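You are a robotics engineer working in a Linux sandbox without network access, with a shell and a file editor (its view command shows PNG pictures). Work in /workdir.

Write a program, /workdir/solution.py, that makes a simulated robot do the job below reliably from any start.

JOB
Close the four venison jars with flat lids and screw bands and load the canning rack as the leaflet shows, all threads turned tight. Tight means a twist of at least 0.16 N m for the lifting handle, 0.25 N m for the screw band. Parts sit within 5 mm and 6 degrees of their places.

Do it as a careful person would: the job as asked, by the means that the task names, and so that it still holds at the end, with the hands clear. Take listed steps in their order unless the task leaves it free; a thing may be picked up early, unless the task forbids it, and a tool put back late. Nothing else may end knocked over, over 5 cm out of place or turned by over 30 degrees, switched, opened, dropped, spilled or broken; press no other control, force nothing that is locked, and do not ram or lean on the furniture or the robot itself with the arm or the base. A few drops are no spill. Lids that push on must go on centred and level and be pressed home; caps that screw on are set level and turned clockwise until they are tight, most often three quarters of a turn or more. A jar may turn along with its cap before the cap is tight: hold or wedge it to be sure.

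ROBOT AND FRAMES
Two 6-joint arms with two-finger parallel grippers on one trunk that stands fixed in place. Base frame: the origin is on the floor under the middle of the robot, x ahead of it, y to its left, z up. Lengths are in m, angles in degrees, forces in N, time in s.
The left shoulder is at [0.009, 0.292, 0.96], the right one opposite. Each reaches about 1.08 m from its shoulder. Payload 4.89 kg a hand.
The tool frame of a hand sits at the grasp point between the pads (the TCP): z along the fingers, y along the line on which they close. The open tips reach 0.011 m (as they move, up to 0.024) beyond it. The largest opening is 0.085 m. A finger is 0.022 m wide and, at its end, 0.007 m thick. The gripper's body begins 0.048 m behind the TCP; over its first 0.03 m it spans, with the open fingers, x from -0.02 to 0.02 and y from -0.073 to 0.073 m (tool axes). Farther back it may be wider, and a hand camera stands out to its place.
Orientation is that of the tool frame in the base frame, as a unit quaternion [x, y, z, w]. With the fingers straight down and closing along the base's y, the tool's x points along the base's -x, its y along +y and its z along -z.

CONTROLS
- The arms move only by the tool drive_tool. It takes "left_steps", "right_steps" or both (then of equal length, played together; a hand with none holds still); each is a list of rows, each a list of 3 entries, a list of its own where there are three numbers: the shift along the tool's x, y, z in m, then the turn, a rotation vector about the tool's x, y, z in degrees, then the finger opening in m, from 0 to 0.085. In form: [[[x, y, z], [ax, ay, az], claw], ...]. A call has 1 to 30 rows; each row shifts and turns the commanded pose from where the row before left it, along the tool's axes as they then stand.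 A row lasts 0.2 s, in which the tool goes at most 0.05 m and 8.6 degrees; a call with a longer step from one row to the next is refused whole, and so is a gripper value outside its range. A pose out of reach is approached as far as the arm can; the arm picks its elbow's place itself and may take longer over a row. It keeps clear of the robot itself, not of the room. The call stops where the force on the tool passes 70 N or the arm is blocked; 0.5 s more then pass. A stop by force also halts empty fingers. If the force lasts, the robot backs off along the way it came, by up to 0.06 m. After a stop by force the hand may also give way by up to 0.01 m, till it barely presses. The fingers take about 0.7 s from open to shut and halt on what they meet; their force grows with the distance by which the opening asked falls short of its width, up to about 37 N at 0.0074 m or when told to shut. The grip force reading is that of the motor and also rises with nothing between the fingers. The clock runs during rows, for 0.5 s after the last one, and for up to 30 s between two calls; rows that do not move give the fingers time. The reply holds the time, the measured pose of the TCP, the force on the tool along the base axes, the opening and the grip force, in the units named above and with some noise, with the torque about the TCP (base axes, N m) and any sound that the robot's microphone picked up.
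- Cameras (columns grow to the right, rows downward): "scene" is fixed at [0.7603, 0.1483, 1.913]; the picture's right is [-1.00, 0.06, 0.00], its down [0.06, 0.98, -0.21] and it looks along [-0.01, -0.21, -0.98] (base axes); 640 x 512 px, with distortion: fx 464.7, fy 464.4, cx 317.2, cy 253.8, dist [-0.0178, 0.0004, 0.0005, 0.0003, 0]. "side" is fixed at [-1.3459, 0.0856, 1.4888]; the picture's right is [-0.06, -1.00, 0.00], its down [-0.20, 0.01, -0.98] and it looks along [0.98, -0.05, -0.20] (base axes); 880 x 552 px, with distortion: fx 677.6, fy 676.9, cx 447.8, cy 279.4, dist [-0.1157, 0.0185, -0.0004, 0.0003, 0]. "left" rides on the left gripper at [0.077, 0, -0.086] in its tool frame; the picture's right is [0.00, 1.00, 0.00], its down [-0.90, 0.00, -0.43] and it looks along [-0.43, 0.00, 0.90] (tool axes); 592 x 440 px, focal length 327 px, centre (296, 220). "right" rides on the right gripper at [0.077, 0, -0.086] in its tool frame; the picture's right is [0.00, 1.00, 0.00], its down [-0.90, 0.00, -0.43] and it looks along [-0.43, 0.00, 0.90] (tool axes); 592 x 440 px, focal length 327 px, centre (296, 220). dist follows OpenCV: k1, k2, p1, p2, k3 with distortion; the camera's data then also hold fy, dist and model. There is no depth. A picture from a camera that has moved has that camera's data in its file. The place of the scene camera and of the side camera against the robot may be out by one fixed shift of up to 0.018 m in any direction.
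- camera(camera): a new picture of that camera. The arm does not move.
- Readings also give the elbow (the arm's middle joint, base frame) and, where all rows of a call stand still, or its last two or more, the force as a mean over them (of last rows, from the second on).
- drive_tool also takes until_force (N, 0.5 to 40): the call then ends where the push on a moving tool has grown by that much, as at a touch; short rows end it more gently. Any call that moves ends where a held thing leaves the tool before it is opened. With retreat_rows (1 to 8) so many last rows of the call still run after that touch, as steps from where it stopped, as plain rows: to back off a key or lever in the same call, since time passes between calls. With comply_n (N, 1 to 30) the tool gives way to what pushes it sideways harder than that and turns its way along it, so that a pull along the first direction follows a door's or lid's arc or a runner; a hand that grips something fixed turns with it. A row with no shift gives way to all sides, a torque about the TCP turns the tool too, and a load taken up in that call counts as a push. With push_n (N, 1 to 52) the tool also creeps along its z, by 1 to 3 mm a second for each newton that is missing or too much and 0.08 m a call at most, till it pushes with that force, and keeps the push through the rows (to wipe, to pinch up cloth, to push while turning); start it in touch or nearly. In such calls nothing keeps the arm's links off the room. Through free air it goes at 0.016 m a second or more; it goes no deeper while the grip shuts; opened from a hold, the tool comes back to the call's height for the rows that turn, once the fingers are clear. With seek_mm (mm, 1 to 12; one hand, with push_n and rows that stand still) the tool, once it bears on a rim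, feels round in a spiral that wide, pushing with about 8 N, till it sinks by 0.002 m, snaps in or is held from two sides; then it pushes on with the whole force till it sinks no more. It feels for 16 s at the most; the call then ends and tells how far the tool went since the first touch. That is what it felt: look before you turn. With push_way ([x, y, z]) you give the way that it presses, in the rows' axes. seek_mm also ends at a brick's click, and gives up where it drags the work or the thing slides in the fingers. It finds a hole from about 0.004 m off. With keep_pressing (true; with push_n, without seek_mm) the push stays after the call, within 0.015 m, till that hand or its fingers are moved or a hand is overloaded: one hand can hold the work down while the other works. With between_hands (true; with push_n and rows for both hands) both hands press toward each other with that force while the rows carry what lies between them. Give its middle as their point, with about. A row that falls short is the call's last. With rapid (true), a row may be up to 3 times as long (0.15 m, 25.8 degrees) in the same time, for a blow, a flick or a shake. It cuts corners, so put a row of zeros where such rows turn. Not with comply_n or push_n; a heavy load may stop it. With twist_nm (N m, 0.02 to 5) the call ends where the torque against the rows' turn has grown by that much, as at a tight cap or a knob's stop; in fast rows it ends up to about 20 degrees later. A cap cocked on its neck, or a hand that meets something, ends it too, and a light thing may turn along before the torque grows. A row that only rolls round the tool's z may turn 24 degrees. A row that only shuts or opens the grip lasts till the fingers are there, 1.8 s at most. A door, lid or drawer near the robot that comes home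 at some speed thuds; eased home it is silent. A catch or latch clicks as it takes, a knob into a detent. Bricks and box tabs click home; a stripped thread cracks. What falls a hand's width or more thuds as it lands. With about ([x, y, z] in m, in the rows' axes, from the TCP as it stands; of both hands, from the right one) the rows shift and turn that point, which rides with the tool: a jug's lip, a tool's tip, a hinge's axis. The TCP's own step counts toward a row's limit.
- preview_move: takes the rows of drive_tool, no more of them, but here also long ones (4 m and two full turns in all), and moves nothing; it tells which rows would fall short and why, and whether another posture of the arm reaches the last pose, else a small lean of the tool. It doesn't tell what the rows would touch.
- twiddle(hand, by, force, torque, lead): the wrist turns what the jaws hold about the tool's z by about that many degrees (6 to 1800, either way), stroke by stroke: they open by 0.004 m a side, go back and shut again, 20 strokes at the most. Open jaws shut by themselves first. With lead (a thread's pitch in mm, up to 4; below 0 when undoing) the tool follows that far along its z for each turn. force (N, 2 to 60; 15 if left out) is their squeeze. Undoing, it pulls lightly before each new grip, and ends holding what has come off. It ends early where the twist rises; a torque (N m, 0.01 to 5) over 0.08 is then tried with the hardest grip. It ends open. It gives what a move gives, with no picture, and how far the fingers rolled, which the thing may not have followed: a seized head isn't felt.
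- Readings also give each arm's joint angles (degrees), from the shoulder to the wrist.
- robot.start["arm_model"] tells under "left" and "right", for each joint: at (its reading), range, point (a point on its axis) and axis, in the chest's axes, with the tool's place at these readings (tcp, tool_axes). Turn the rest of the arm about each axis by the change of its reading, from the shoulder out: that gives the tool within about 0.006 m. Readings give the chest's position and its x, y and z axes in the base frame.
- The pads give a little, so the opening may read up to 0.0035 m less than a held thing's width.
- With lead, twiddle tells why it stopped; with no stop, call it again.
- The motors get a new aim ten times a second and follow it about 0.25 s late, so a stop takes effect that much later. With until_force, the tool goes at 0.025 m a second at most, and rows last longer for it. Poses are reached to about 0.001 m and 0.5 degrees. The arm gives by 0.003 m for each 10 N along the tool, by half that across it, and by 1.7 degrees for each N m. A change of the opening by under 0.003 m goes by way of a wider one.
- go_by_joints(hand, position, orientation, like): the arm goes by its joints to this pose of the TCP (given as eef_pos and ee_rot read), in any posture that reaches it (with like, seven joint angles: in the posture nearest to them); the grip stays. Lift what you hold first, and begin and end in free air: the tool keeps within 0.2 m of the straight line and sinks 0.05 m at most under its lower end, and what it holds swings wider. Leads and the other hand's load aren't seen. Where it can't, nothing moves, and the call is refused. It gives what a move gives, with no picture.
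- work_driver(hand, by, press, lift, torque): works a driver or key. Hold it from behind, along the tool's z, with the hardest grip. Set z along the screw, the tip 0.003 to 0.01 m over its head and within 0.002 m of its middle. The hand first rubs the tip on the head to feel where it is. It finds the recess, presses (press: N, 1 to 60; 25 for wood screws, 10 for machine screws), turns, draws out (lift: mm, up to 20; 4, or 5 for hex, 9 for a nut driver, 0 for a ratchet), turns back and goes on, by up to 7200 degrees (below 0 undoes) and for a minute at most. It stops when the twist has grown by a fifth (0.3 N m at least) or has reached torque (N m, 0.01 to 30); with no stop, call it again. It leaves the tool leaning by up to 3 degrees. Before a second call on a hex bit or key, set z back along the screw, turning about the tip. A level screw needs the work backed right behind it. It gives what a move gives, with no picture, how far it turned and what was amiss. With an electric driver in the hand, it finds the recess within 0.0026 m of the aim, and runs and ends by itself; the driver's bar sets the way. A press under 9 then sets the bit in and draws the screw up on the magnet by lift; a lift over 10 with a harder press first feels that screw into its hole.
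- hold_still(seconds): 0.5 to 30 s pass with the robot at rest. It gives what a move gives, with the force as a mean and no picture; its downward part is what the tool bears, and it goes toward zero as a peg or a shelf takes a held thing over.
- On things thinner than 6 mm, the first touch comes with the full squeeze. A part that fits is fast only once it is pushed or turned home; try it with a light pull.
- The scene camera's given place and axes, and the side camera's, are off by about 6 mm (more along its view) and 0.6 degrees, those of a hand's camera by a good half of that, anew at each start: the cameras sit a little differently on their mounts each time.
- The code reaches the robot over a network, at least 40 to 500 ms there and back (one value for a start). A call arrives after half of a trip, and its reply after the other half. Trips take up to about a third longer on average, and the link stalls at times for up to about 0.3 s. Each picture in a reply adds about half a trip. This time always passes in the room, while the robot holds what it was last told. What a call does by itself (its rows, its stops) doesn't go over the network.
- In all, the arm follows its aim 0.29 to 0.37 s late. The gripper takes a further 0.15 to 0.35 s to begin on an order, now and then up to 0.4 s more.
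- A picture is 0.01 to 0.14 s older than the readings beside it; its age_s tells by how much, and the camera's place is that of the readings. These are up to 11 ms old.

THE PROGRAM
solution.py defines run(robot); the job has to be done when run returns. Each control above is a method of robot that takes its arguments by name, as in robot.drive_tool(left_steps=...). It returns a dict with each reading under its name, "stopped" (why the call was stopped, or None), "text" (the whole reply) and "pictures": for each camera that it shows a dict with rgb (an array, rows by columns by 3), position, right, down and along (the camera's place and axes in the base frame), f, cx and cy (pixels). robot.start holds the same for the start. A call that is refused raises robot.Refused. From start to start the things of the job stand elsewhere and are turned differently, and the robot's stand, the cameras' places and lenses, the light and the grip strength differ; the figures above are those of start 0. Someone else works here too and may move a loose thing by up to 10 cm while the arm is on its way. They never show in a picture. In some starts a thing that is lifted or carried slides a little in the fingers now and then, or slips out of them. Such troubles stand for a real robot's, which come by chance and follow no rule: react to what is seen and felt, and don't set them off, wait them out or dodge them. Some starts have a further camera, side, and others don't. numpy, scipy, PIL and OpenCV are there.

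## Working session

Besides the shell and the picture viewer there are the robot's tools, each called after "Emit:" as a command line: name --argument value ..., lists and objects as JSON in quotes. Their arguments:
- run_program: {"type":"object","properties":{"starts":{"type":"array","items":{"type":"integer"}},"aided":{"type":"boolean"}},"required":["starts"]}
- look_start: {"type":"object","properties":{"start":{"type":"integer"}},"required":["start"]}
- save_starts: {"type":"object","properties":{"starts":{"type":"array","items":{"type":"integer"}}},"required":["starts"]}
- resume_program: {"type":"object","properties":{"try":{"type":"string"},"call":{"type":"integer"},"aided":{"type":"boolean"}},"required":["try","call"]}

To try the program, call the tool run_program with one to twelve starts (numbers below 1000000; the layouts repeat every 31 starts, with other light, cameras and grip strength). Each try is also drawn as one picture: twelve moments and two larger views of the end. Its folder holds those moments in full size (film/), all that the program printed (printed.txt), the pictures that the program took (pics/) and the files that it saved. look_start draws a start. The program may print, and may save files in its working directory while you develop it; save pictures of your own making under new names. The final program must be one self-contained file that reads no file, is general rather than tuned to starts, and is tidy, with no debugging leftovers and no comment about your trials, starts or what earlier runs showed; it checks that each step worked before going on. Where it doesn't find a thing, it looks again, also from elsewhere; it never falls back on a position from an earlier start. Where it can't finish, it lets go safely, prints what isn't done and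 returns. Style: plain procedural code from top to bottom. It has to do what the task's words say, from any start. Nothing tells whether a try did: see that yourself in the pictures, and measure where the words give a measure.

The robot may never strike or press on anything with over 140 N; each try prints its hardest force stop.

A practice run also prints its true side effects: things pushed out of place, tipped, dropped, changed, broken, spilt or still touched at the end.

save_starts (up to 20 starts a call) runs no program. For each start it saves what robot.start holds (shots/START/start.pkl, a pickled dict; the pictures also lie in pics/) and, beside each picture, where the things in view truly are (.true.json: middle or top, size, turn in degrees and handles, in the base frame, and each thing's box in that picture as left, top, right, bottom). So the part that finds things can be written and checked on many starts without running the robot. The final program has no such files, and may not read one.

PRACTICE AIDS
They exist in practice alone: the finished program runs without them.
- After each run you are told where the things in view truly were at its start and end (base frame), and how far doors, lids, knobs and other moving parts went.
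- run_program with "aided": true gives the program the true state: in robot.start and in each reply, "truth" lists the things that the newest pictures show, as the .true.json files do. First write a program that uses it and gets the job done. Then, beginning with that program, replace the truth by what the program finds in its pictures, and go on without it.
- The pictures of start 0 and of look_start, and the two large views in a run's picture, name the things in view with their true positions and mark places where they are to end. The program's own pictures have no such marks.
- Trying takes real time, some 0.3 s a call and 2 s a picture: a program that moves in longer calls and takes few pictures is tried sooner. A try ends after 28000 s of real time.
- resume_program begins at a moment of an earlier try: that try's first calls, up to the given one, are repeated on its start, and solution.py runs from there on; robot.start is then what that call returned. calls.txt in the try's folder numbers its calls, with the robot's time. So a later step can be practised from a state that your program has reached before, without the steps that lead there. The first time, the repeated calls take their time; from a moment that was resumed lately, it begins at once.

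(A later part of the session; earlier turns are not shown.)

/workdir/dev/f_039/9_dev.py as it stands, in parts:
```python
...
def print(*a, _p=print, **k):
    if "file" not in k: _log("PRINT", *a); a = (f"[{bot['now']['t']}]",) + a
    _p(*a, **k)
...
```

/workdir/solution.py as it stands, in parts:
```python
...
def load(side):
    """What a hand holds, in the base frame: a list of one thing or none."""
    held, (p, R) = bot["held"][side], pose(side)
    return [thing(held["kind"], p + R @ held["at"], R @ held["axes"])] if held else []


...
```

View /workdir/runs/045_start120/film.png

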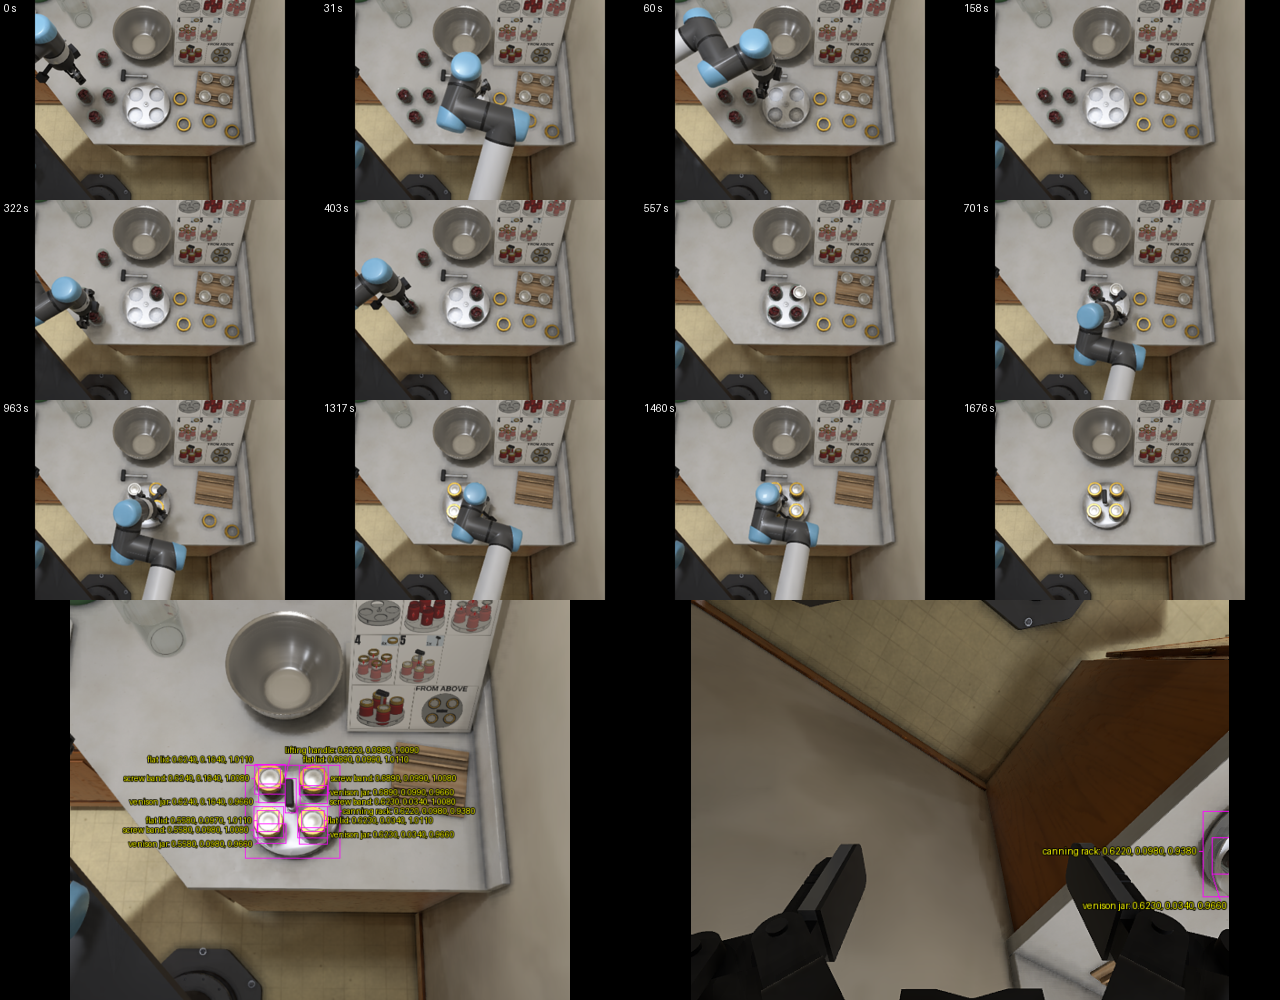

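View /workdir/runs/045_start121/film.png

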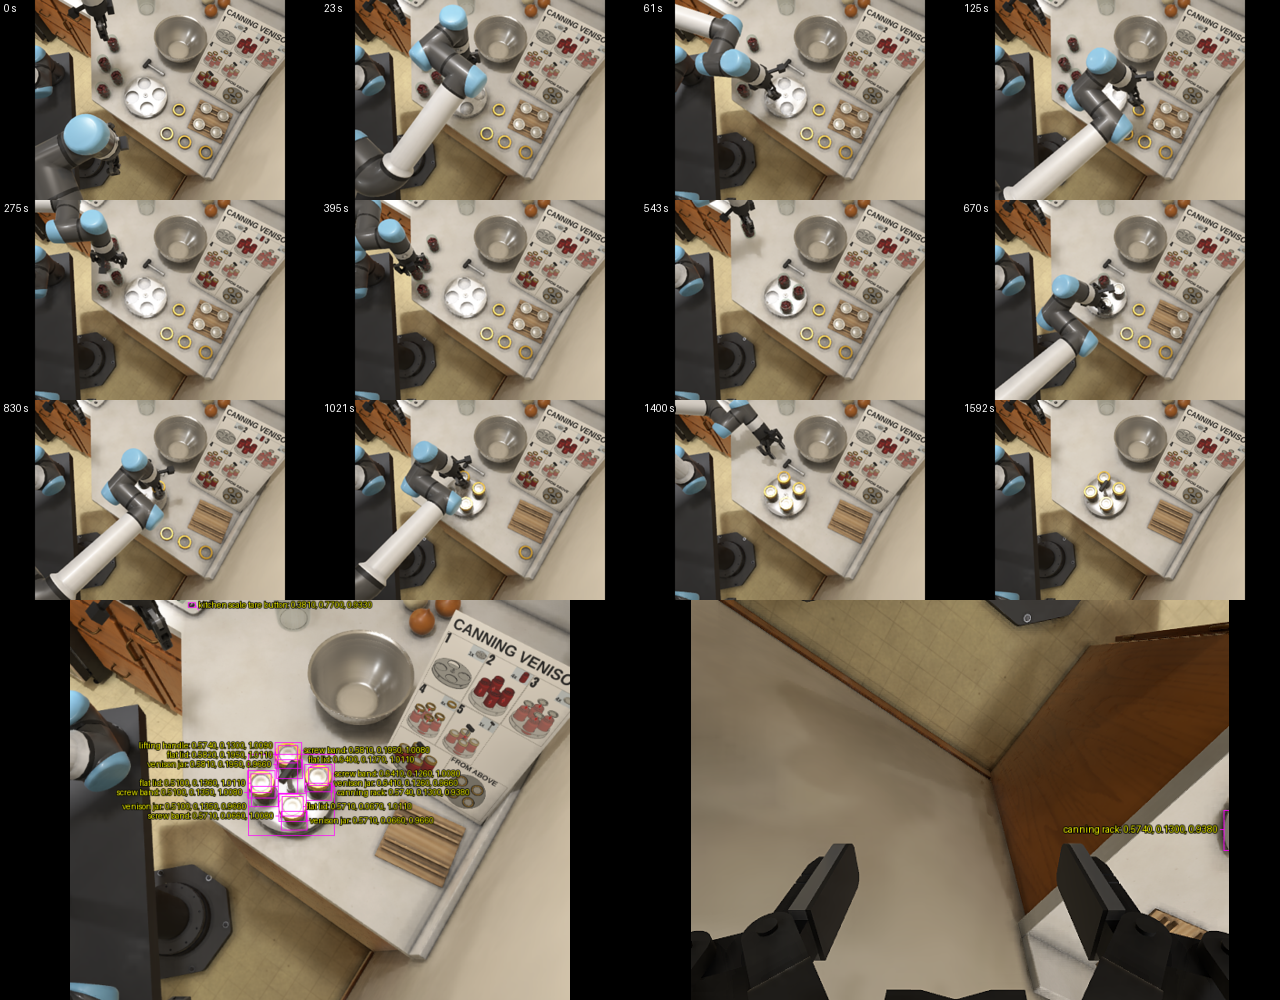

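Emit:
run_program --starts '[124,125,126,127,128,129,130,131,132,133,134,135]' --aided false

```text
start 124: the program ran to its end; ended at 1480 s after 686 calls; force stops 0; side effects: none; picture: runs/046_start124/film.png
truly, at the start (base frame, m): canning rack middle [0.657, -0.008, 0.938], turned -45.0 degrees; venison jar middle [0.461, 0.066, 0.96], turned -23.0 degrees; flat lid middle [0.928, -0.121, 0.932], turned -46.0 degrees; venison jar middle [0.559, 0.138, 0.96], turned 38.0 degrees; flat lid middle [0.987, -0.183, 0.932], turned -46.0 degrees; venison jar middle [0.477, 0.196, 0.96], turned 92.0 degrees; flat lid middle [0.864, -0.182, 0.932], turned -46.0 degrees; venison jar middle [0.647, 0.333, 0.96], turned 147.0 degrees; flat lid middle [0.924, -0.244, 0.932], turned -46.0 degrees; lifting handle middle [0.716, 0.136, 0.923], turned 43.0 degrees; screw band middle [0.728, -0.192, 0.922], turned -57.0 degrees; screw band middle [0.798, -0.249, 0.922], turned 132.0 degrees; screw band middle [0.847, -0.35, 0.922], turned -29.0 degrees; screw band middle [0.793, -0.107, 0.922], turned -28.0 degrees; steel mixing bowl middle [0.863, 0.227, 0.976], turned -45.0 degrees
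truly, at the end (base frame, m): canning rack middle [0.657, -0.007, 0.938], turned -45.0 degrees; venison jar middle [0.658, -0.071, 0.966], turned -50.0 degrees; flat lid middle [0.658, -0.07, 1.011], turned -95.0 degrees; venison jar middle [0.724, -0.007, 0.966], turned 3.0 degrees; flat lid middle [0.594, -0.006, 1.011], turned -88.0 degrees; venison jar middle [0.657, 0.058, 0.966], turned 54.0 degrees; flat lid middle [0.724, -0.007, 1.011], turned -88.0 degrees; venison jar middle [0.594, -0.006, 0.966], turned 92.0 degrees; flat lid middle [0.657, 0.058, 1.011], turned -84.0 degrees; lifting handle middle [0.657, -0.007, 1.009], turned -126.0 degrees; screw band middle [0.658, -0.071, 1.008], turned 175.0 degrees; screw band middle [0.657, 0.058, 1.008], turned 1.0 degrees; screw band middle [0.594, -0.006, 1.008], turned -155.0 degrees; screw band middle [0.724, -0.007, 1.008], turned -159.0 degrees; kitchen scale tare button middle [0.452, 0.629, 0.933], slid to -0.0 (shut 0.0, open 0.002); kitchen scale middle [0.473, 0.729, 0.923], turned -45.0 degrees
truly, parts that move: kitchen scale tare button slides from 0 (shut) to 2 (open) mm: -0 at the start, -0 to -0 on the way, -0 at the end
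Done.

start 125: the program ran to its end; ended at 1551 s after 701 calls; force stops 0; side effects: none; picture: runs/046_start125/film.png
truly, at the start (base frame, m): canning rack middle [0.586, -0.008, 0.938], turned -45.0 degrees; venison jar middle [0.386, 0.044, 0.96], turned -9.0 degrees; flat lid middle [0.847, -0.134, 0.932], turned -37.0 degrees; venison jar middle [0.462, 0.177, 0.96], turned 45.0 degrees; flat lid middle [0.915, -0.187, 0.932], turned -37.0 degrees; venison jar middle [0.374, 0.247, 0.96], turned -13.0 degrees; flat lid middle [0.793, -0.204, 0.932], turned -37.0 degrees; venison jar middle [0.507, 0.306, 0.96], turned 151.0 degrees; flat lid middle [0.862, -0.257, 0.932], turned -37.0 degrees; lifting handle middle [0.645, 0.136, 0.923], turned 43.0 degrees; screw band middle [0.643, -0.191, 0.922], turned -47.0 degrees; screw band middle [0.705, -0.252, 0.922], turned -45.0 degrees; screw band middle [0.768, -0.346, 0.922], turned -168.0 degrees; screw band middle [0.707, -0.132, 0.922], turned -43.0 degrees; steel mixing bowl middle [0.792, 0.226, 0.976], turned -45.0 degrees; ribbed draining board middle [0.854, -0.195, 0.922], turned -37.0 degrees
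truly, at the end (base frame, m): canning rack middle [0.587, -0.008, 0.938], turned -45.0 degrees; venison jar middle [0.654, -0.008, 0.966], turned -30.0 degrees; flat lid middle [0.588, -0.071, 1.011], turned -83.0 degrees; venison jar middle [0.588, -0.071, 0.966], turned 7.0 degrees; flat lid middle [0.524, -0.006, 1.011], turned -75.0 degrees; venison jar middle [0.589, 0.058, 0.966], turned -59.0 degrees; flat lid middle [0.654, -0.007, 1.011], turned -81.0 degrees; venison jar middle [0.524, -0.007, 0.966], turned 101.0 degrees; flat lid middle [0.589, 0.058, 1.011], turned -74.0 degrees; lifting handle middle [0.587, -0.008, 1.009], turned -130.0 degrees; screw band middle [0.654, -0.008, 1.008], turned 172.0 degrees; screw band middle [0.589, 0.058, 1.008], turned -176.0 degrees; screw band middle [0.524, -0.007, 1.008], turned 71.0 degrees; screw band middle [0.588, -0.071, 1.008], turned 164.0 degrees; kitchen scale tare button middle [0.381, 0.629, 0.933], slid to -0.0 (shut 0.0, open 0.002); measuring jug middle [0.665, 0.552, 0.986], turned 115.0 degrees
truly, parts that move: kitchen scale tare button slides from 0 (shut) to 2 (open) mm: -0 at the start, -0 to -0 on the way, -0 at the end
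Done.

start 126: the program ran to its end; ended at 1446 s after 714 calls; force stops 0; side effects: none; picture: runs/046_start126/film.png
truly, at the start (base frame, m): canning rack middle [0.585, -0.016, 0.938], turned -42.0 degrees; venison jar middle [0.488, 0.137, 0.96], turned -44.0 degrees; flat lid middle [0.878, -0.129, 0.932], turned -47.0 degrees; venison jar middle [0.383, 0.074, 0.96], turned -54.0 degrees; flat lid middle [0.937, -0.192, 0.932], turned -47.0 degrees; venison jar middle [0.406, 0.213, 0.96], turned 102.0 degrees; flat lid middle [0.814, -0.189, 0.932], turned -47.0 degrees; venison jar middle [0.559, 0.29, 0.96], turned 179.0 degrees; flat lid middle [0.873, -0.252, 0.932], turned -47.0 degrees; lifting handle middle [0.645, 0.136, 0.923], turned 43.0 degrees; screw band middle [0.669, -0.2, 0.922], turned -48.0 degrees; screw band middle [0.712, -0.274, 0.922], turned -36.0 degrees; screw band middle [0.776, -0.351, 0.922], turned -118.0 degrees; screw band middle [0.758, -0.086, 0.922], turned -23.0 degrees; steel mixing bowl middle [0.792, 0.227, 0.976], turned -45.0 degrees; measuring jug middle [0.664, 0.552, 0.986], turned 115.0 degrees
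truly, at the end (base frame, m): canning rack middle [0.585, -0.016, 0.938], turned -43.0 degrees; venison jar middle [0.651, -0.012, 0.966], turned -78.0 degrees; flat lid middle [0.589, -0.08, 1.011], turned -91.0 degrees; venison jar middle [0.59, -0.08, 0.966], turned -71.0 degrees; flat lid middle [0.522, -0.017, 1.011], turned -84.0 degrees; venison jar middle [0.581, 0.049, 0.966], turned 64.0 degrees; flat lid middle [0.651, -0.012, 1.011], turned -90.0 degrees; venison jar middle [0.521, -0.017, 0.966], turned 131.0 degrees; flat lid middle [0.581, 0.05, 1.011], turned -83.0 degrees; lifting handle middle [0.585, -0.016, 1.009], turned -125.0 degrees; screw band middle [0.651, -0.012, 1.008], turned 173.0 degrees; screw band middle [0.581, 0.049, 1.008], turned -164.0 degrees; screw band middle [0.521, -0.017, 1.008], turned 121.0 degrees; screw band middle [0.59, -0.08, 1.008], turned -165.0 degrees; kitchen scale tare button middle [0.381, 0.629, 0.933], slid to -0.0 (shut 0.0, open 0.002); measuring jug middle [0.664, 0.552, 0.986], turned 115.0 degrees
truly, parts that move: kitchen scale tare button slides from 0 (shut) to 2 (open) mm: -0 at the start, -0 to -0 on the way, -0 at the end
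Done.

start 127: the program ran to its end; ended at 1537 s after 710 calls; force stops 0; side effects: none; picture: runs/046_start127/film.png
truly, at the start (base frame, m): canning rack middle [0.686, 0.023, 0.938], turned -45.0 degrees; venison jar middle [0.466, 0.101, 0.96], turned -174.0 degrees; flat lid middle [0.969, -0.102, 0.932], turned -45.0 degrees; venison jar middle [0.596, 0.17, 0.96], turned 26.0 degrees; flat lid middle [1.03, -0.162, 0.932], turned -45.0 degrees; venison jar middle [0.504, 0.251, 0.96], turned 70.0 degrees; flat lid middle [0.907, -0.164, 0.932], turned -45.0 degrees; venison jar middle [0.616, 0.273, 0.96], turned 140.0 degrees; flat lid middle [0.968, -0.225, 0.932], turned -45.0 degrees; lifting handle middle [0.751, 0.171, 0.923], turned 43.0 degrees; screw band middle [0.715, -0.169, 0.922], turned -47.0 degrees; screw band middle [0.797, -0.241, 0.922], turned 125.0 degrees; screw band middle [0.858, -0.334, 0.922], turned -95.0 degrees; screw band middle [0.836, -0.062, 0.922], turned -65.0 degrees
truly, at the end (base frame, m): canning rack middle [0.686, 0.023, 0.938], turned -46.0 degrees; venison jar middle [0.688, 0.089, 0.966], turned 159.0 degrees; flat lid middle [0.686, -0.04, 1.011], turned -88.0 degrees; venison jar middle [0.752, 0.024, 0.966], turned 25.0 degrees; flat lid middle [0.623, 0.024, 1.011], turned -84.0 degrees; venison jar middle [0.623, 0.025, 0.966], turned 27.0 degrees; flat lid middle [0.752, 0.024, 1.011], turned -87.0 degrees; venison jar middle [0.687, -0.04, 0.966], turned 94.0 degrees; flat lid middle [0.688, 0.09, 1.011], turned -84.0 degrees; lifting handle middle [0.686, 0.023, 1.009], turned -147.0 degrees; screw band middle [0.752, 0.024, 1.008], turned 164.0 degrees; screw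 band middle [0.688, 0.089, 1.008], turned -7.0 degrees; screw band middle [0.623, 0.025, 1.008], turned 142.0 degrees; screw band middle [0.687, -0.04, 1.008], turned 152.0 degrees; kitchen scale tare button middle [0.487, 0.664, 0.933], slid to -0.0 (shut 0.0, open 0.002)
truly, parts that move: kitchen scale tare button slides from 0 (shut) to 2 (open) mm: -0 at the start, -0 to -0 on the way, -0 at the end
Done.

start 128: the program ran to its end; ended at 1880 s after 751 calls; force stops 0; side effects: none; picture: runs/046_start128/film.png
truly, at the start (base frame, m): canning rack middle [0.667, 0.0, 0.938], turned -43.0 degrees; venison jar middle [0.495, 0.127, 0.96], turned -28.0 degrees; flat lid middle [0.953, -0.084, 0.932], turned -31.0 degrees; venison jar middle [0.614, 0.179, 0.96], turned 30.0 degrees; flat lid middle [1.026, -0.128, 0.932], turned -31.0 degrees; venison jar middle [0.51, 0.261, 0.96], turned 83.0 degrees; flat lid middle [0.907, -0.159, 0.932], turned -31.0 degrees; venison jar middle [0.679, 0.311, 0.96], turned 146.0 degrees; flat lid middle [0.98, -0.204, 0.932], turned -31.0 degrees; lifting handle middle [0.824, 0.074, 0.923], turned 31.0 degrees; screw band middle [0.752, -0.166, 0.922], turned -63.0 degrees; screw band middle [0.811, -0.234, 0.922], turned -41.0 degrees; screw band middle [0.876, -0.318, 0.922], turned 151.0 degrees; screw band middle [0.806, -0.089, 0.922], turned -41.0 degrees; steel mixing bowl middle [0.898, 0.262, 0.976], turned -45.0 degrees
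truly, at the end (base frame, m): canning rack middle [0.667, 0.0, 0.938], turned -44.0 degrees; venison jar middle [0.671, -0.064, 0.966], turned -60.0 degrees; flat lid middle [0.671, -0.065, 1.011], turned -78.0 degrees; venison jar middle [0.733, 0.004, 0.966], turned -7.0 degrees; flat lid middle [0.603, 0.0, 1.011], turned -85.0 degrees; venison jar middle [0.665, 0.067, 0.966], turned 32.0 degrees; flat lid middle [0.733, 0.004, 1.011], turned -72.0 degrees; venison jar middle [0.603, 0.001, 0.966], turned 99.0 degrees; flat lid middle [0.665, 0.068, 1.011], turned -71.0 degrees; lifting handle middle [0.667, 0.0, 1.009], turned -130.0 degrees; screw band middle [0.671, -0.064, 1.008], turned 159.0 degrees; screw band middle [0.665, 0.067, 1.008], turned -175.0 degrees; screw band middle [0.603, 0.001, 1.008], turned 25.0 degrees; screw band middle [0.733, 0.004, 1.008], turned -170.0 degrees; kitchen scale tare button middle [0.487, 0.664, 0.933], slid to -0.0 (shut 0.0, open 0.002)
truly, parts that move: kitchen scale tare button slides from 0 (shut) to 2 (open) mm: -0 at the start, -0 to -0 on the way, -0 at the end
While fitting the handle: the handle is no longer where it was.
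Done.

start 129: the program ran to its end; ended at 1470 s after 709 calls; force stops 0; side effects: none; picture: runs/046_start129/film.png
truly, at the start (base frame, m): canning rack middle [0.564, -0.016, 0.938], turned -44.0 degrees; venison jar middle [0.397, 0.096, 0.96], turned -43.0 degrees; flat lid middle [0.849, -0.134, 0.932], turned -39.0 degrees; venison jar middle [0.506, 0.152, 0.96], turned 34.0 degrees; flat lid middle [0.916, -0.188, 0.932], turned -39.0 degrees; venison jar middle [0.42, 0.208, 0.96], turned 95.0 degrees; flat lid middle [0.794, -0.203, 0.932], turned -39.0 degrees; venison jar middle [0.585, 0.332, 0.96], turned -158.0 degrees; flat lid middle [0.861, -0.257, 0.932], turned -39.0 degrees; lifting handle middle [0.652, 0.114, 0.923], turned 42.0 degrees; screw band middle [0.64, -0.198, 0.922], turned -44.0 degrees; screw band middle [0.704, -0.289, 0.922], turned -24.0 degrees; screw band middle [0.79, -0.342, 0.922], turned 142.0 degrees; screw band middle [0.748, -0.086, 0.922], turned -34.0 degrees; steel mixing bowl middle [0.792, 0.226, 0.976], turned -45.0 degrees; ribbed draining board middle [0.855, -0.196, 0.922], turned -39.0 degrees
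truly, at the end (base frame, m): canning rack middle [0.565, -0.016, 0.938], turned -44.0 degrees; venison jar middle [0.566, -0.079, 0.966], turned -44.0 degrees; flat lid middle [0.566, -0.078, 1.011], turned -83.0 degrees; venison jar middle [0.631, -0.014, 0.966], turned 3.0 degrees; flat lid middle [0.5, -0.014, 1.011], turned -80.0 degrees; venison jar middle [0.565, 0.051, 0.966], turned 54.0 degrees; flat lid middle [0.632, -0.013, 1.011], turned -76.0 degrees; venison jar middle [0.5, -0.015, 0.966], turned 144.0 degrees; flat lid middle [0.564, 0.052, 1.011], turned -77.0 degrees; lifting handle middle [0.565, -0.016, 1.009], turned -132.0 degrees; screw band middle [0.631, -0.014, 1.008], turned -177.0 degrees; screw band middle [0.565, 0.051, 1.008], turned -154.0 degrees; screw band middle [0.5, -0.015, 1.008], turned 18.0 degrees; screw band middle [0.566, -0.079, 1.008], turned -177.0 degrees; kitchen scale tare button middle [0.381, 0.629, 0.933], slid to -0.0 (shut 0.0, open 0.002); measuring jug middle [0.665, 0.552, 0.986], turned 115.0 degrees
truly, parts that move: kitchen scale tare button slides from 0 (shut) to 2 (open) mm: -0 at the start, -0 to -0 on the way, -0 at the end
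Done.

start 130: the program ran to its end; ended at 2963 s after 584 calls; force stops 0; side effects: none; picture: runs/046_start130/film.png
truly, at the start (base frame, m): canning rack middle [0.679, 0.023, 0.938], turned -43.0 degrees; venison jar middle [0.49, 0.129, 0.96], turned -70.0 degrees; flat lid middle [0.964, -0.092, 0.932], turned -57.0 degrees; venison jar middle [0.581, 0.2, 0.96], turned 37.0 degrees; flat lid middle [1.012, -0.164, 0.932], turned -57.0 degrees; venison jar middle [0.464, 0.326, 0.96], turned 93.0 degrees; flat lid middle [0.891, -0.14, 0.932], turned -57.0 degrees; venison jar middle [0.646, 0.347, 0.96], turned -179.0 degrees; flat lid middle [0.938, -0.212, 0.932], turned -57.0 degrees; lifting handle middle [0.751, 0.171, 0.923], turned 43.0 degrees; screw band middle [0.738, -0.158, 0.922], turned -64.0 degrees; screw band middle [0.807, -0.242, 0.922], turned -32.0 degrees; screw band middle [0.884, -0.313, 0.922], turned -26.0 degrees; screw band middle [0.81, -0.069, 0.922], turned -37.0 degrees
truly, at the end (base frame, m): canning rack middle [0.679, 0.023, 0.938], turned -43.0 degrees; venison jar middle [0.68, -0.042, 0.966], turned -34.0 degrees; flat lid middle [0.745, 0.024, 1.011], turned -49.0 degrees; venison jar middle [0.744, 0.024, 0.966], turned 47.0 degrees; flat lid middle [0.678, 0.087, 1.011], turned -45.0 degrees; venison jar middle [0.614, 0.021, 0.966], turned 89.0 degrees; flat lid middle [0.758, -0.064, 0.935], turned 38.0 degrees; venison jar middle [0.678, 0.087, 0.966], turned 177.0 degrees; flat lid middle [0.68, -0.042, 1.011], turned -42.0 degrees; lifting handle middle [0.751, 0.171, 0.923], turned 43.0 degrees; screw band middle [0.738, -0.158, 0.922], turned -64.0 degrees; screw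 band middle [0.807, -0.242, 0.922], turned -32.0 degrees; screw band middle [0.884, -0.313, 0.922], turned -26.0 degrees; screw band middle [0.811, -0.069, 0.922], turned -37.0 degrees; kitchen scale tare button middle [0.487, 0.664, 0.933], slid to -0.0 (shut 0.0, open 0.002)
truly, parts that move: kitchen scale tare button slides from 0 (shut) to 2 (open) mm: -0 at the start, -0 to -0 on the way, -0 at the end
While loading a jar: the jar is no longer where it was.
While laying a lid: the lid slipped out of the fingers.
While laying a lid: no loose lid is to be seen.
While laying a lid: no loose lid is to be seen.
While laying a lid: no loose lid is to be seen.
Not done: laying a lid and what follows it.

start 131: the program ran to its end; ended at 1572 s after 689 calls; force stops 0; side effects: none; picture: runs/046_start131/film.png
truly, at the start (base frame, m): canning rack middle [0.643, 0.047, 0.938], turned -41.0 degrees; venison jar middle [0.47, 0.126, 0.96], turned 108.0 degrees; flat lid middle [0.955, -0.047, 0.932], turned -54.0 degrees; venison jar middle [0.581, 0.218, 0.96], turned 29.0 degrees; flat lid middle [1.005, -0.117, 0.932], turned -54.0 degrees; venison jar middle [0.483, 0.271, 0.96], turned 81.0 degrees; flat lid middle [0.884, -0.099, 0.932], turned -54.0 degrees; venison jar middle [0.626, 0.365, 0.96], turned -172.0 degrees; flat lid middle [0.934, -0.169, 0.932], turned -54.0 degrees; lifting handle middle [0.716, 0.206, 0.923], turned 43.0 degrees; screw band middle [0.703, -0.123, 0.922], turned -36.0 degrees; screw band middle [0.742, -0.223, 0.922], turned -84.0 degrees; screw band middle [0.86, -0.25, 0.922], turned 152.0 degrees; screw band middle [0.802, -0.024, 0.922], turned -47.0 degrees; steel mixing bowl middle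 [0.863, 0.297, 0.976], turned -45.0 degrees
truly, at the end (base frame, m): canning rack middle [0.644, 0.047, 0.938], turned -42.0 degrees; venison jar middle [0.65, -0.017, 0.966], turned 81.0 degrees; flat lid middle [0.65, -0.016, 1.011], turned -99.0 degrees; venison jar middle [0.709, 0.053, 0.966], turned -11.0 degrees; flat lid middle [0.579, 0.046, 1.011], turned -97.0 degrees; venison jar middle [0.641, 0.112, 0.966], turned 35.0 degrees; flat lid middle [0.71, 0.054, 1.011], turned -98.0 degrees; venison jar middle [0.58, 0.045, 0.966], turned 130.0 degrees; flat lid middle [0.641, 0.112, 1.011], turned -93.0 degrees; lifting handle middle [0.644, 0.047, 1.009], turned -126.0 degrees; screw band middle [0.709, 0.053, 1.008], turned 149.0 degrees; screw band middle [0.641, 0.112, 1.008], turned 145.0 degrees; screw band middle [0.58, 0.045, 1.008], turned 21.0 degrees; screw band middle [0.65, -0.017, 1.008], turned 169.0 degrees
Done.

start 132: the program ran to its end; ended at 1600 s after 726 calls; force stops 0; side effects: none; picture: runs/046_start132/film.png
truly, at the start (base frame, m): canning rack middle [0.577, 0.055, 0.938], turned -41.0 degrees; venison jar middle [0.425, 0.146, 0.96], turned -134.0 degrees; flat lid middle [0.865, -0.064, 0.932], turned -53.0 degrees; venison jar middle [0.491, 0.203, 0.96], turned 25.0 degrees; flat lid middle [0.917, -0.133, 0.932], turned -53.0 degrees; venison jar middle [0.414, 0.266, 0.96], turned 88.0 degrees; flat lid middle [0.795, -0.118, 0.932], turned -53.0 degrees; venison jar middle [0.517, 0.345, 0.96], turned -161.0 degrees; flat lid middle [0.847, -0.186, 0.932], turned -53.0 degrees; lifting handle middle [0.645, 0.206, 0.923], turned 43.0 degrees; screw band middle [0.637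, -0.144, 0.922], turned -54.0 degrees; screw band middle [0.709, -0.196, 0.922], turned -44.0 degrees; screw band middle [0.796, -0.267, 0.922], turned -47.0 degrees; screw band middle [0.738, -0.025, 0.922], turned -65.0 degrees; steel mixing bowl middle [0.792, 0.297, 0.976], turned -45.0 degrees; measuring jug middle [0.665, 0.622, 0.986], turned 115.0 degrees
truly, at the end (base frame, m): canning rack middle [0.578, 0.055, 0.938], turned -41.0 degrees; venison jar middle [0.584, -0.009, 0.966], turned -157.0 degrees; flat lid middle [0.584, -0.009, 1.011], turned -93.0 degrees; venison jar middle [0.644, 0.061, 0.966], turned -22.0 degrees; flat lid middle [0.513, 0.052, 1.011], turned -76.0 degrees; venison jar middle [0.575, 0.12, 0.966], turned 44.0 degrees; flat lid middle [0.644, 0.061, 1.011], turned -95.0 degrees; venison jar middle [0.513, 0.052, 0.966], turned 141.0 degrees; flat lid middle [0.575, 0.121, 1.011], turned -89.0 degrees; lifting handle middle [0.578, 0.055, 1.009], turned -126.0 degrees; screw band middle [0.644, 0.061, 1.008], turned 170.0 degrees; screw band middle [0.575, 0.12, 1.008], turned -175.0 degrees; screw band middle [0.513, 0.052, 1.008], turned -169.0 degrees; screw band middle [0.584, -0.009, 1.008], turned 156.0 degrees; kitchen scale tare button middle [0.381, 0.699, 0.933], slid to -0.0 (shut 0.0, open 0.002); measuring jug middle [0.665, 0.622, 0.986], turned 115.0 degrees
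truly, parts that move: kitchen scale tare button slides from 0 (shut) to 2 (open) mm: -0 at the start, -0 to -0 on the way, -0 at the end
While loading a jar: the jar is no longer where it was.
Done.

start 133: the program ran to its end; ended at 1595 s after 717 calls; force stops 0; side effects: none; picture: runs/046_start133/film.png
truly, at the start (base frame, m): canning rack middle [0.622, 0.098, 0.938], turned -45.0 degrees; venison jar middle [0.474, 0.164, 0.96], turned -46.0 degrees; flat lid middle [0.898, -0.039, 0.932], turned -46.0 degrees; venison jar middle [0.535, 0.245, 0.96], turned 27.0 degrees; flat lid middle [0.958, -0.1, 0.932], turned -46.0 degrees; venison jar middle [0.477, 0.364, 0.96], turned 95.0 degrees; flat lid middle [0.835, -0.1, 0.932], turned -46.0 degrees; venison jar middle [0.391, 0.249, 0.96], turned -74.0 degrees; flat lid middle [0.895, -0.162, 0.932], turned -46.0 degrees; lifting handle middle [0.681, 0.242, 0.923], turned 43.0 degrees; screw band middle [0.674, -0.092, 0.922], turned -37.0 degrees; screw band middle [0.726, -0.167, 0.922], turned -39.0 degrees; screw band middle [0.798, -0.228, 0.922], turned 99.0 degrees; screw band middle [0.783, -0.003, 0.922], turned -72.0 degrees; steel mixing bowl middle [0.827, 0.332, 0.976], turned -45.0 degrees; ribbed draining board middle [0.896, -0.1, 0.922], turned -46.0 degrees
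truly, at the end (base frame, m): canning rack middle [0.622, 0.099, 0.938], turned -45.0 degrees; venison jar middle [0.686, 0.099, 0.966], turned -100.0 degrees; flat lid middle [0.622, 0.036, 1.011], turned -91.0 degrees; venison jar middle [0.622, 0.035, 0.966], turned -22.0 degrees; flat lid middle [0.556, 0.101, 1.011], turned -70.0 degrees; venison jar middle [0.556, 0.1, 0.966], turned 31.0 degrees; flat lid middle [0.687, 0.099, 1.011], turned -84.0 degrees; venison jar middle [0.624, 0.164, 0.966], turned -118.0 degrees; flat lid middle [0.623, 0.164, 1.011], turned -79.0 degrees; lifting handle middle [0.622, 0.099, 1.009], turned -136.0 degrees; screw band middle [0.686, 0.099, 1.008], turned -173.0 degrees; screw band middle [0.624, 0.164, 1.008], turned -168.0 degrees; screw band middle [0.556, 0.1, 1.008], turned -23.0 degrees; screw band middle [0.622, 0.035, 1.008], turned 144.0 degrees
Done.

start 134: the program ran to its end; ended at 1741 s after 722 calls; force stops 0; side effects: none; picture: runs/046_start134/film.png
truly, at the start (base frame, m): canning rack middle [0.633, 0.107, 0.938], turned -44.0 degrees; venison jar middle [0.473, 0.245, 0.96], turned -36.0 degrees; flat lid middle [0.927, -0.008, 0.932], turned -48.0 degrees; venison jar middle [0.606, 0.331, 0.96], turned 44.0 degrees; flat lid middle [0.985, -0.072, 0.932], turned -48.0 degrees; venison jar middle [0.436, 0.37, 0.96], turned -161.0 degrees; flat lid middle [0.862, -0.067, 0.932], turned -48.0 degrees; venison jar middle [0.675, 0.454, 0.96], turned 167.0 degrees; flat lid middle [0.92, -0.131, 0.932], turned -48.0 degrees; lifting handle middle [0.715, 0.25, 0.923], turned 44.0 degrees; screw band middle [0.695, -0.075, 0.922], turned -50.0 degrees; screw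 band middle [0.759, -0.148, 0.922], turned -29.0 degrees; screw band middle [0.852, -0.21, 0.922], turned 178.0 degrees; screw band middle [0.818, 0.031, 0.922], turned -52.0 degrees; steel mixing bowl middle [0.863, 0.368, 0.976], turned -45.0 degrees
truly, at the end (base frame, m): canning rack middle [0.634, 0.107, 0.938], turned -44.0 degrees; venison jar middle [0.7, 0.108, 0.966], turned -82.0 degrees; flat lid middle [0.637, 0.043, 1.011], turned -93.0 degrees; venison jar middle [0.636, 0.043, 0.966], turned -12.0 degrees; flat lid middle [0.571, 0.106, 1.011], turned -89.0 degrees; venison jar middle [0.635, 0.173, 0.966], turned 137.0 degrees; flat lid middle [0.699, 0.109, 1.011], turned -89.0 degrees; venison jar middle [0.57, 0.106, 0.966], turned 98.0 degrees; flat lid middle [0.635, 0.174, 1.011], turned -83.0 degrees; lifting handle middle [0.634, 0.107, 1.009], turned -129.0 degrees; screw band middle [0.7, 0.108, 1.008], turned 159.0 degrees; screw band middle [0.635, 0.173, 1.008], turned -159.0 degrees; screw band middle [0.57, 0.106, 1.008], turned 50.0 degrees; screw band middle [0.636, 0.043, 1.008], turned 164.0 degrees
truly, parts that move: kitchen scale tare button slides from 0 (shut) to 2 (open) mm: -0 at the start, -0 to -0 on the way, -0 at the end
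While loading a jar: the jar is no longer where it was.
Done.

start 135: the program ran to its end; ended at 1595 s after 682 calls; force stops 0; side effects: none; picture: runs/046_start135/film.png
truly, at the start (base frame, m): canning rack middle [0.644, 0.052, 0.938], turned -38.0 degrees; venison jar middle [0.46, 0.111, 0.96], turned -52.0 degrees; flat lid middle [0.938, -0.057, 0.932], turned -49.0 degrees; venison jar middle [0.554, 0.202, 0.96], turned 22.0 degrees; flat lid middle [0.994, -0.122, 0.932], turned -49.0 degrees; venison jar middle [0.478, 0.271, 0.96], turned 100.0 degrees; flat lid middle [0.871, -0.115, 0.932], turned -49.0 degrees; venison jar middle [0.639, 0.371, 0.96], turned -178.0 degrees; flat lid middle [0.927, -0.18, 0.932], turned -49.0 degrees; lifting handle middle [0.716, 0.206, 0.923], turned 43.0 degrees; screw band middle [0.734, -0.124, 0.922], turned -47.0 degrees; screw band middle [0.783, -0.188, 0.922], turned -47.0 degrees; screw band middle [0.847, -0.268, 0.922], turned -67.0 degrees; screw band middle [0.818, -0.033, 0.922], turned -48.0 degrees; steel mixing bowl middle [0.863, 0.297, 0.976], turned -45.0 degrees
truly, at the end (base frame, m): canning rack middle [0.644, 0.052, 0.938], turned -38.0 degrees; venison jar middle [0.653, -0.011, 0.966], turned -73.0 degrees; flat lid middle [0.653, -0.011, 1.011], turned -93.0 degrees; venison jar middle [0.709, 0.061, 0.966], turned -13.0 degrees; flat lid middle [0.581, 0.046, 1.011], turned -91.0 degrees; venison jar middle [0.639, 0.117, 0.966], turned 56.0 degrees; flat lid middle [0.709, 0.061, 1.011], turned -92.0 degrees; venison jar middle [0.581, 0.045, 0.966], turned 125.0 degrees; flat lid middle [0.639, 0.117, 1.011], turned -88.0 degrees; lifting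 handle middle [0.644, 0.052, 1.009], turned -120.0 degrees; screw band middle [0.709, 0.061, 1.008], turned 174.0 degrees; screw band middle [0.639, 0.117, 1.008], turned 178.0 degrees; screw band middle [0.581, 0.045, 1.008], turned 165.0 degrees; screw band middle [0.653, -0.011, 1.008], turned 170.0 degrees; kitchen scale tare button middle [0.452, 0.699, 0.933], slid to -0.0 (shut 0.0, open 0.002)
truly, parts that move: kitchen scale tare button slides from 0 (shut) to 2 (open) mm: -0 at the start, -0 to -0 on the way, -0 at the end
Done.
```

View /workdir/runs/046_start130/film.png

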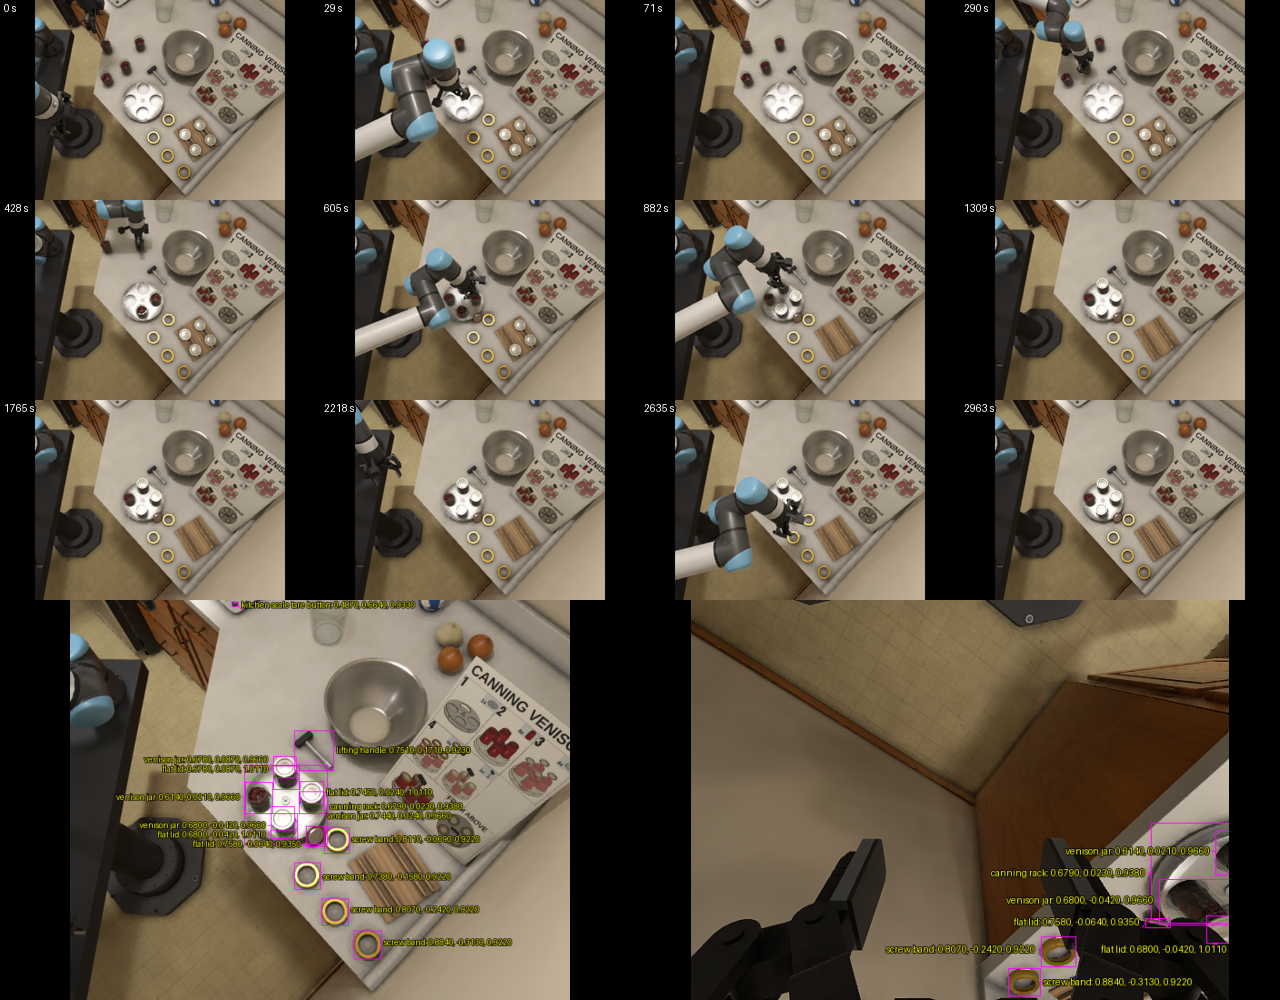

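```bash
cd /workdir; cmp solution.py dev/final_045.py && cmp solution.py runs/046_start130/solution.py && echo "solution.py is the tried file"; python - <<'EOF'
import json,glob,os,cv2,numpy as np
P=np.array([0.758,-0.064,0.935]); out=[]
fs=sorted(glob.glob('runs/046_start130/pics/*.json'),key=lambda f:int(os.path.basename(f).split('_')[0]))[-30:]
for f in fs:
    j=json.load(open(f))
    if 'along' not in j: continue
    ax=np.array([j['right'],j['down'],j['along']]); l=ax@(P-np.array(j['position']))
    u,v=j['cx']+j['f']*l[0]/l[2], j['cy']+j['f']*l[1]/l[2]
    im=cv2.imread(f[:-5]+'.png')
    if 60<u<im.shape[1]-60 and 60<v<im.shape[0]-110:
        out.append(cv2.resize(im[int(v)-60:int(v)+60,int(u)-60:int(u)+60],None,fx=2.5,fy=2.5,interpolation=cv2.INTER_CUBIC))
out=out[:8]; print(len(out))
while len(out)%4: out.append(out[0]*0)
cv2.imwrite('dev/lid130.png',np.vstack([np.hstack(out[i:i+4]) for i in range(0,len(out),4)]))
EOF
```

```text
solution.py is the tried file
7
```

View /workdir/dev/lid130.png

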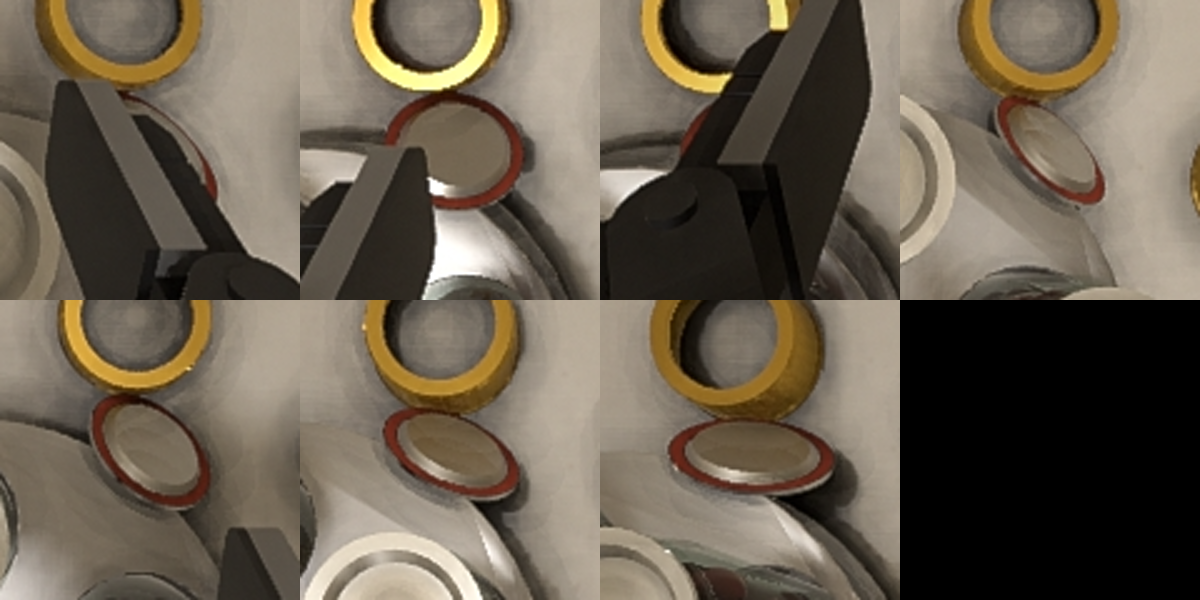

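```bash
cd /workdir && cmp solution.py dev/final_045.py && echo same && wc -l solution.py && python3 -c "import ast;ast.parse(open('solution.py').read());print('parses')" && grep -nE "truth|open\(|pickle|imwrite|\.save\(" solution.py | head
```

```text
same
1248 solution.py
parses
```

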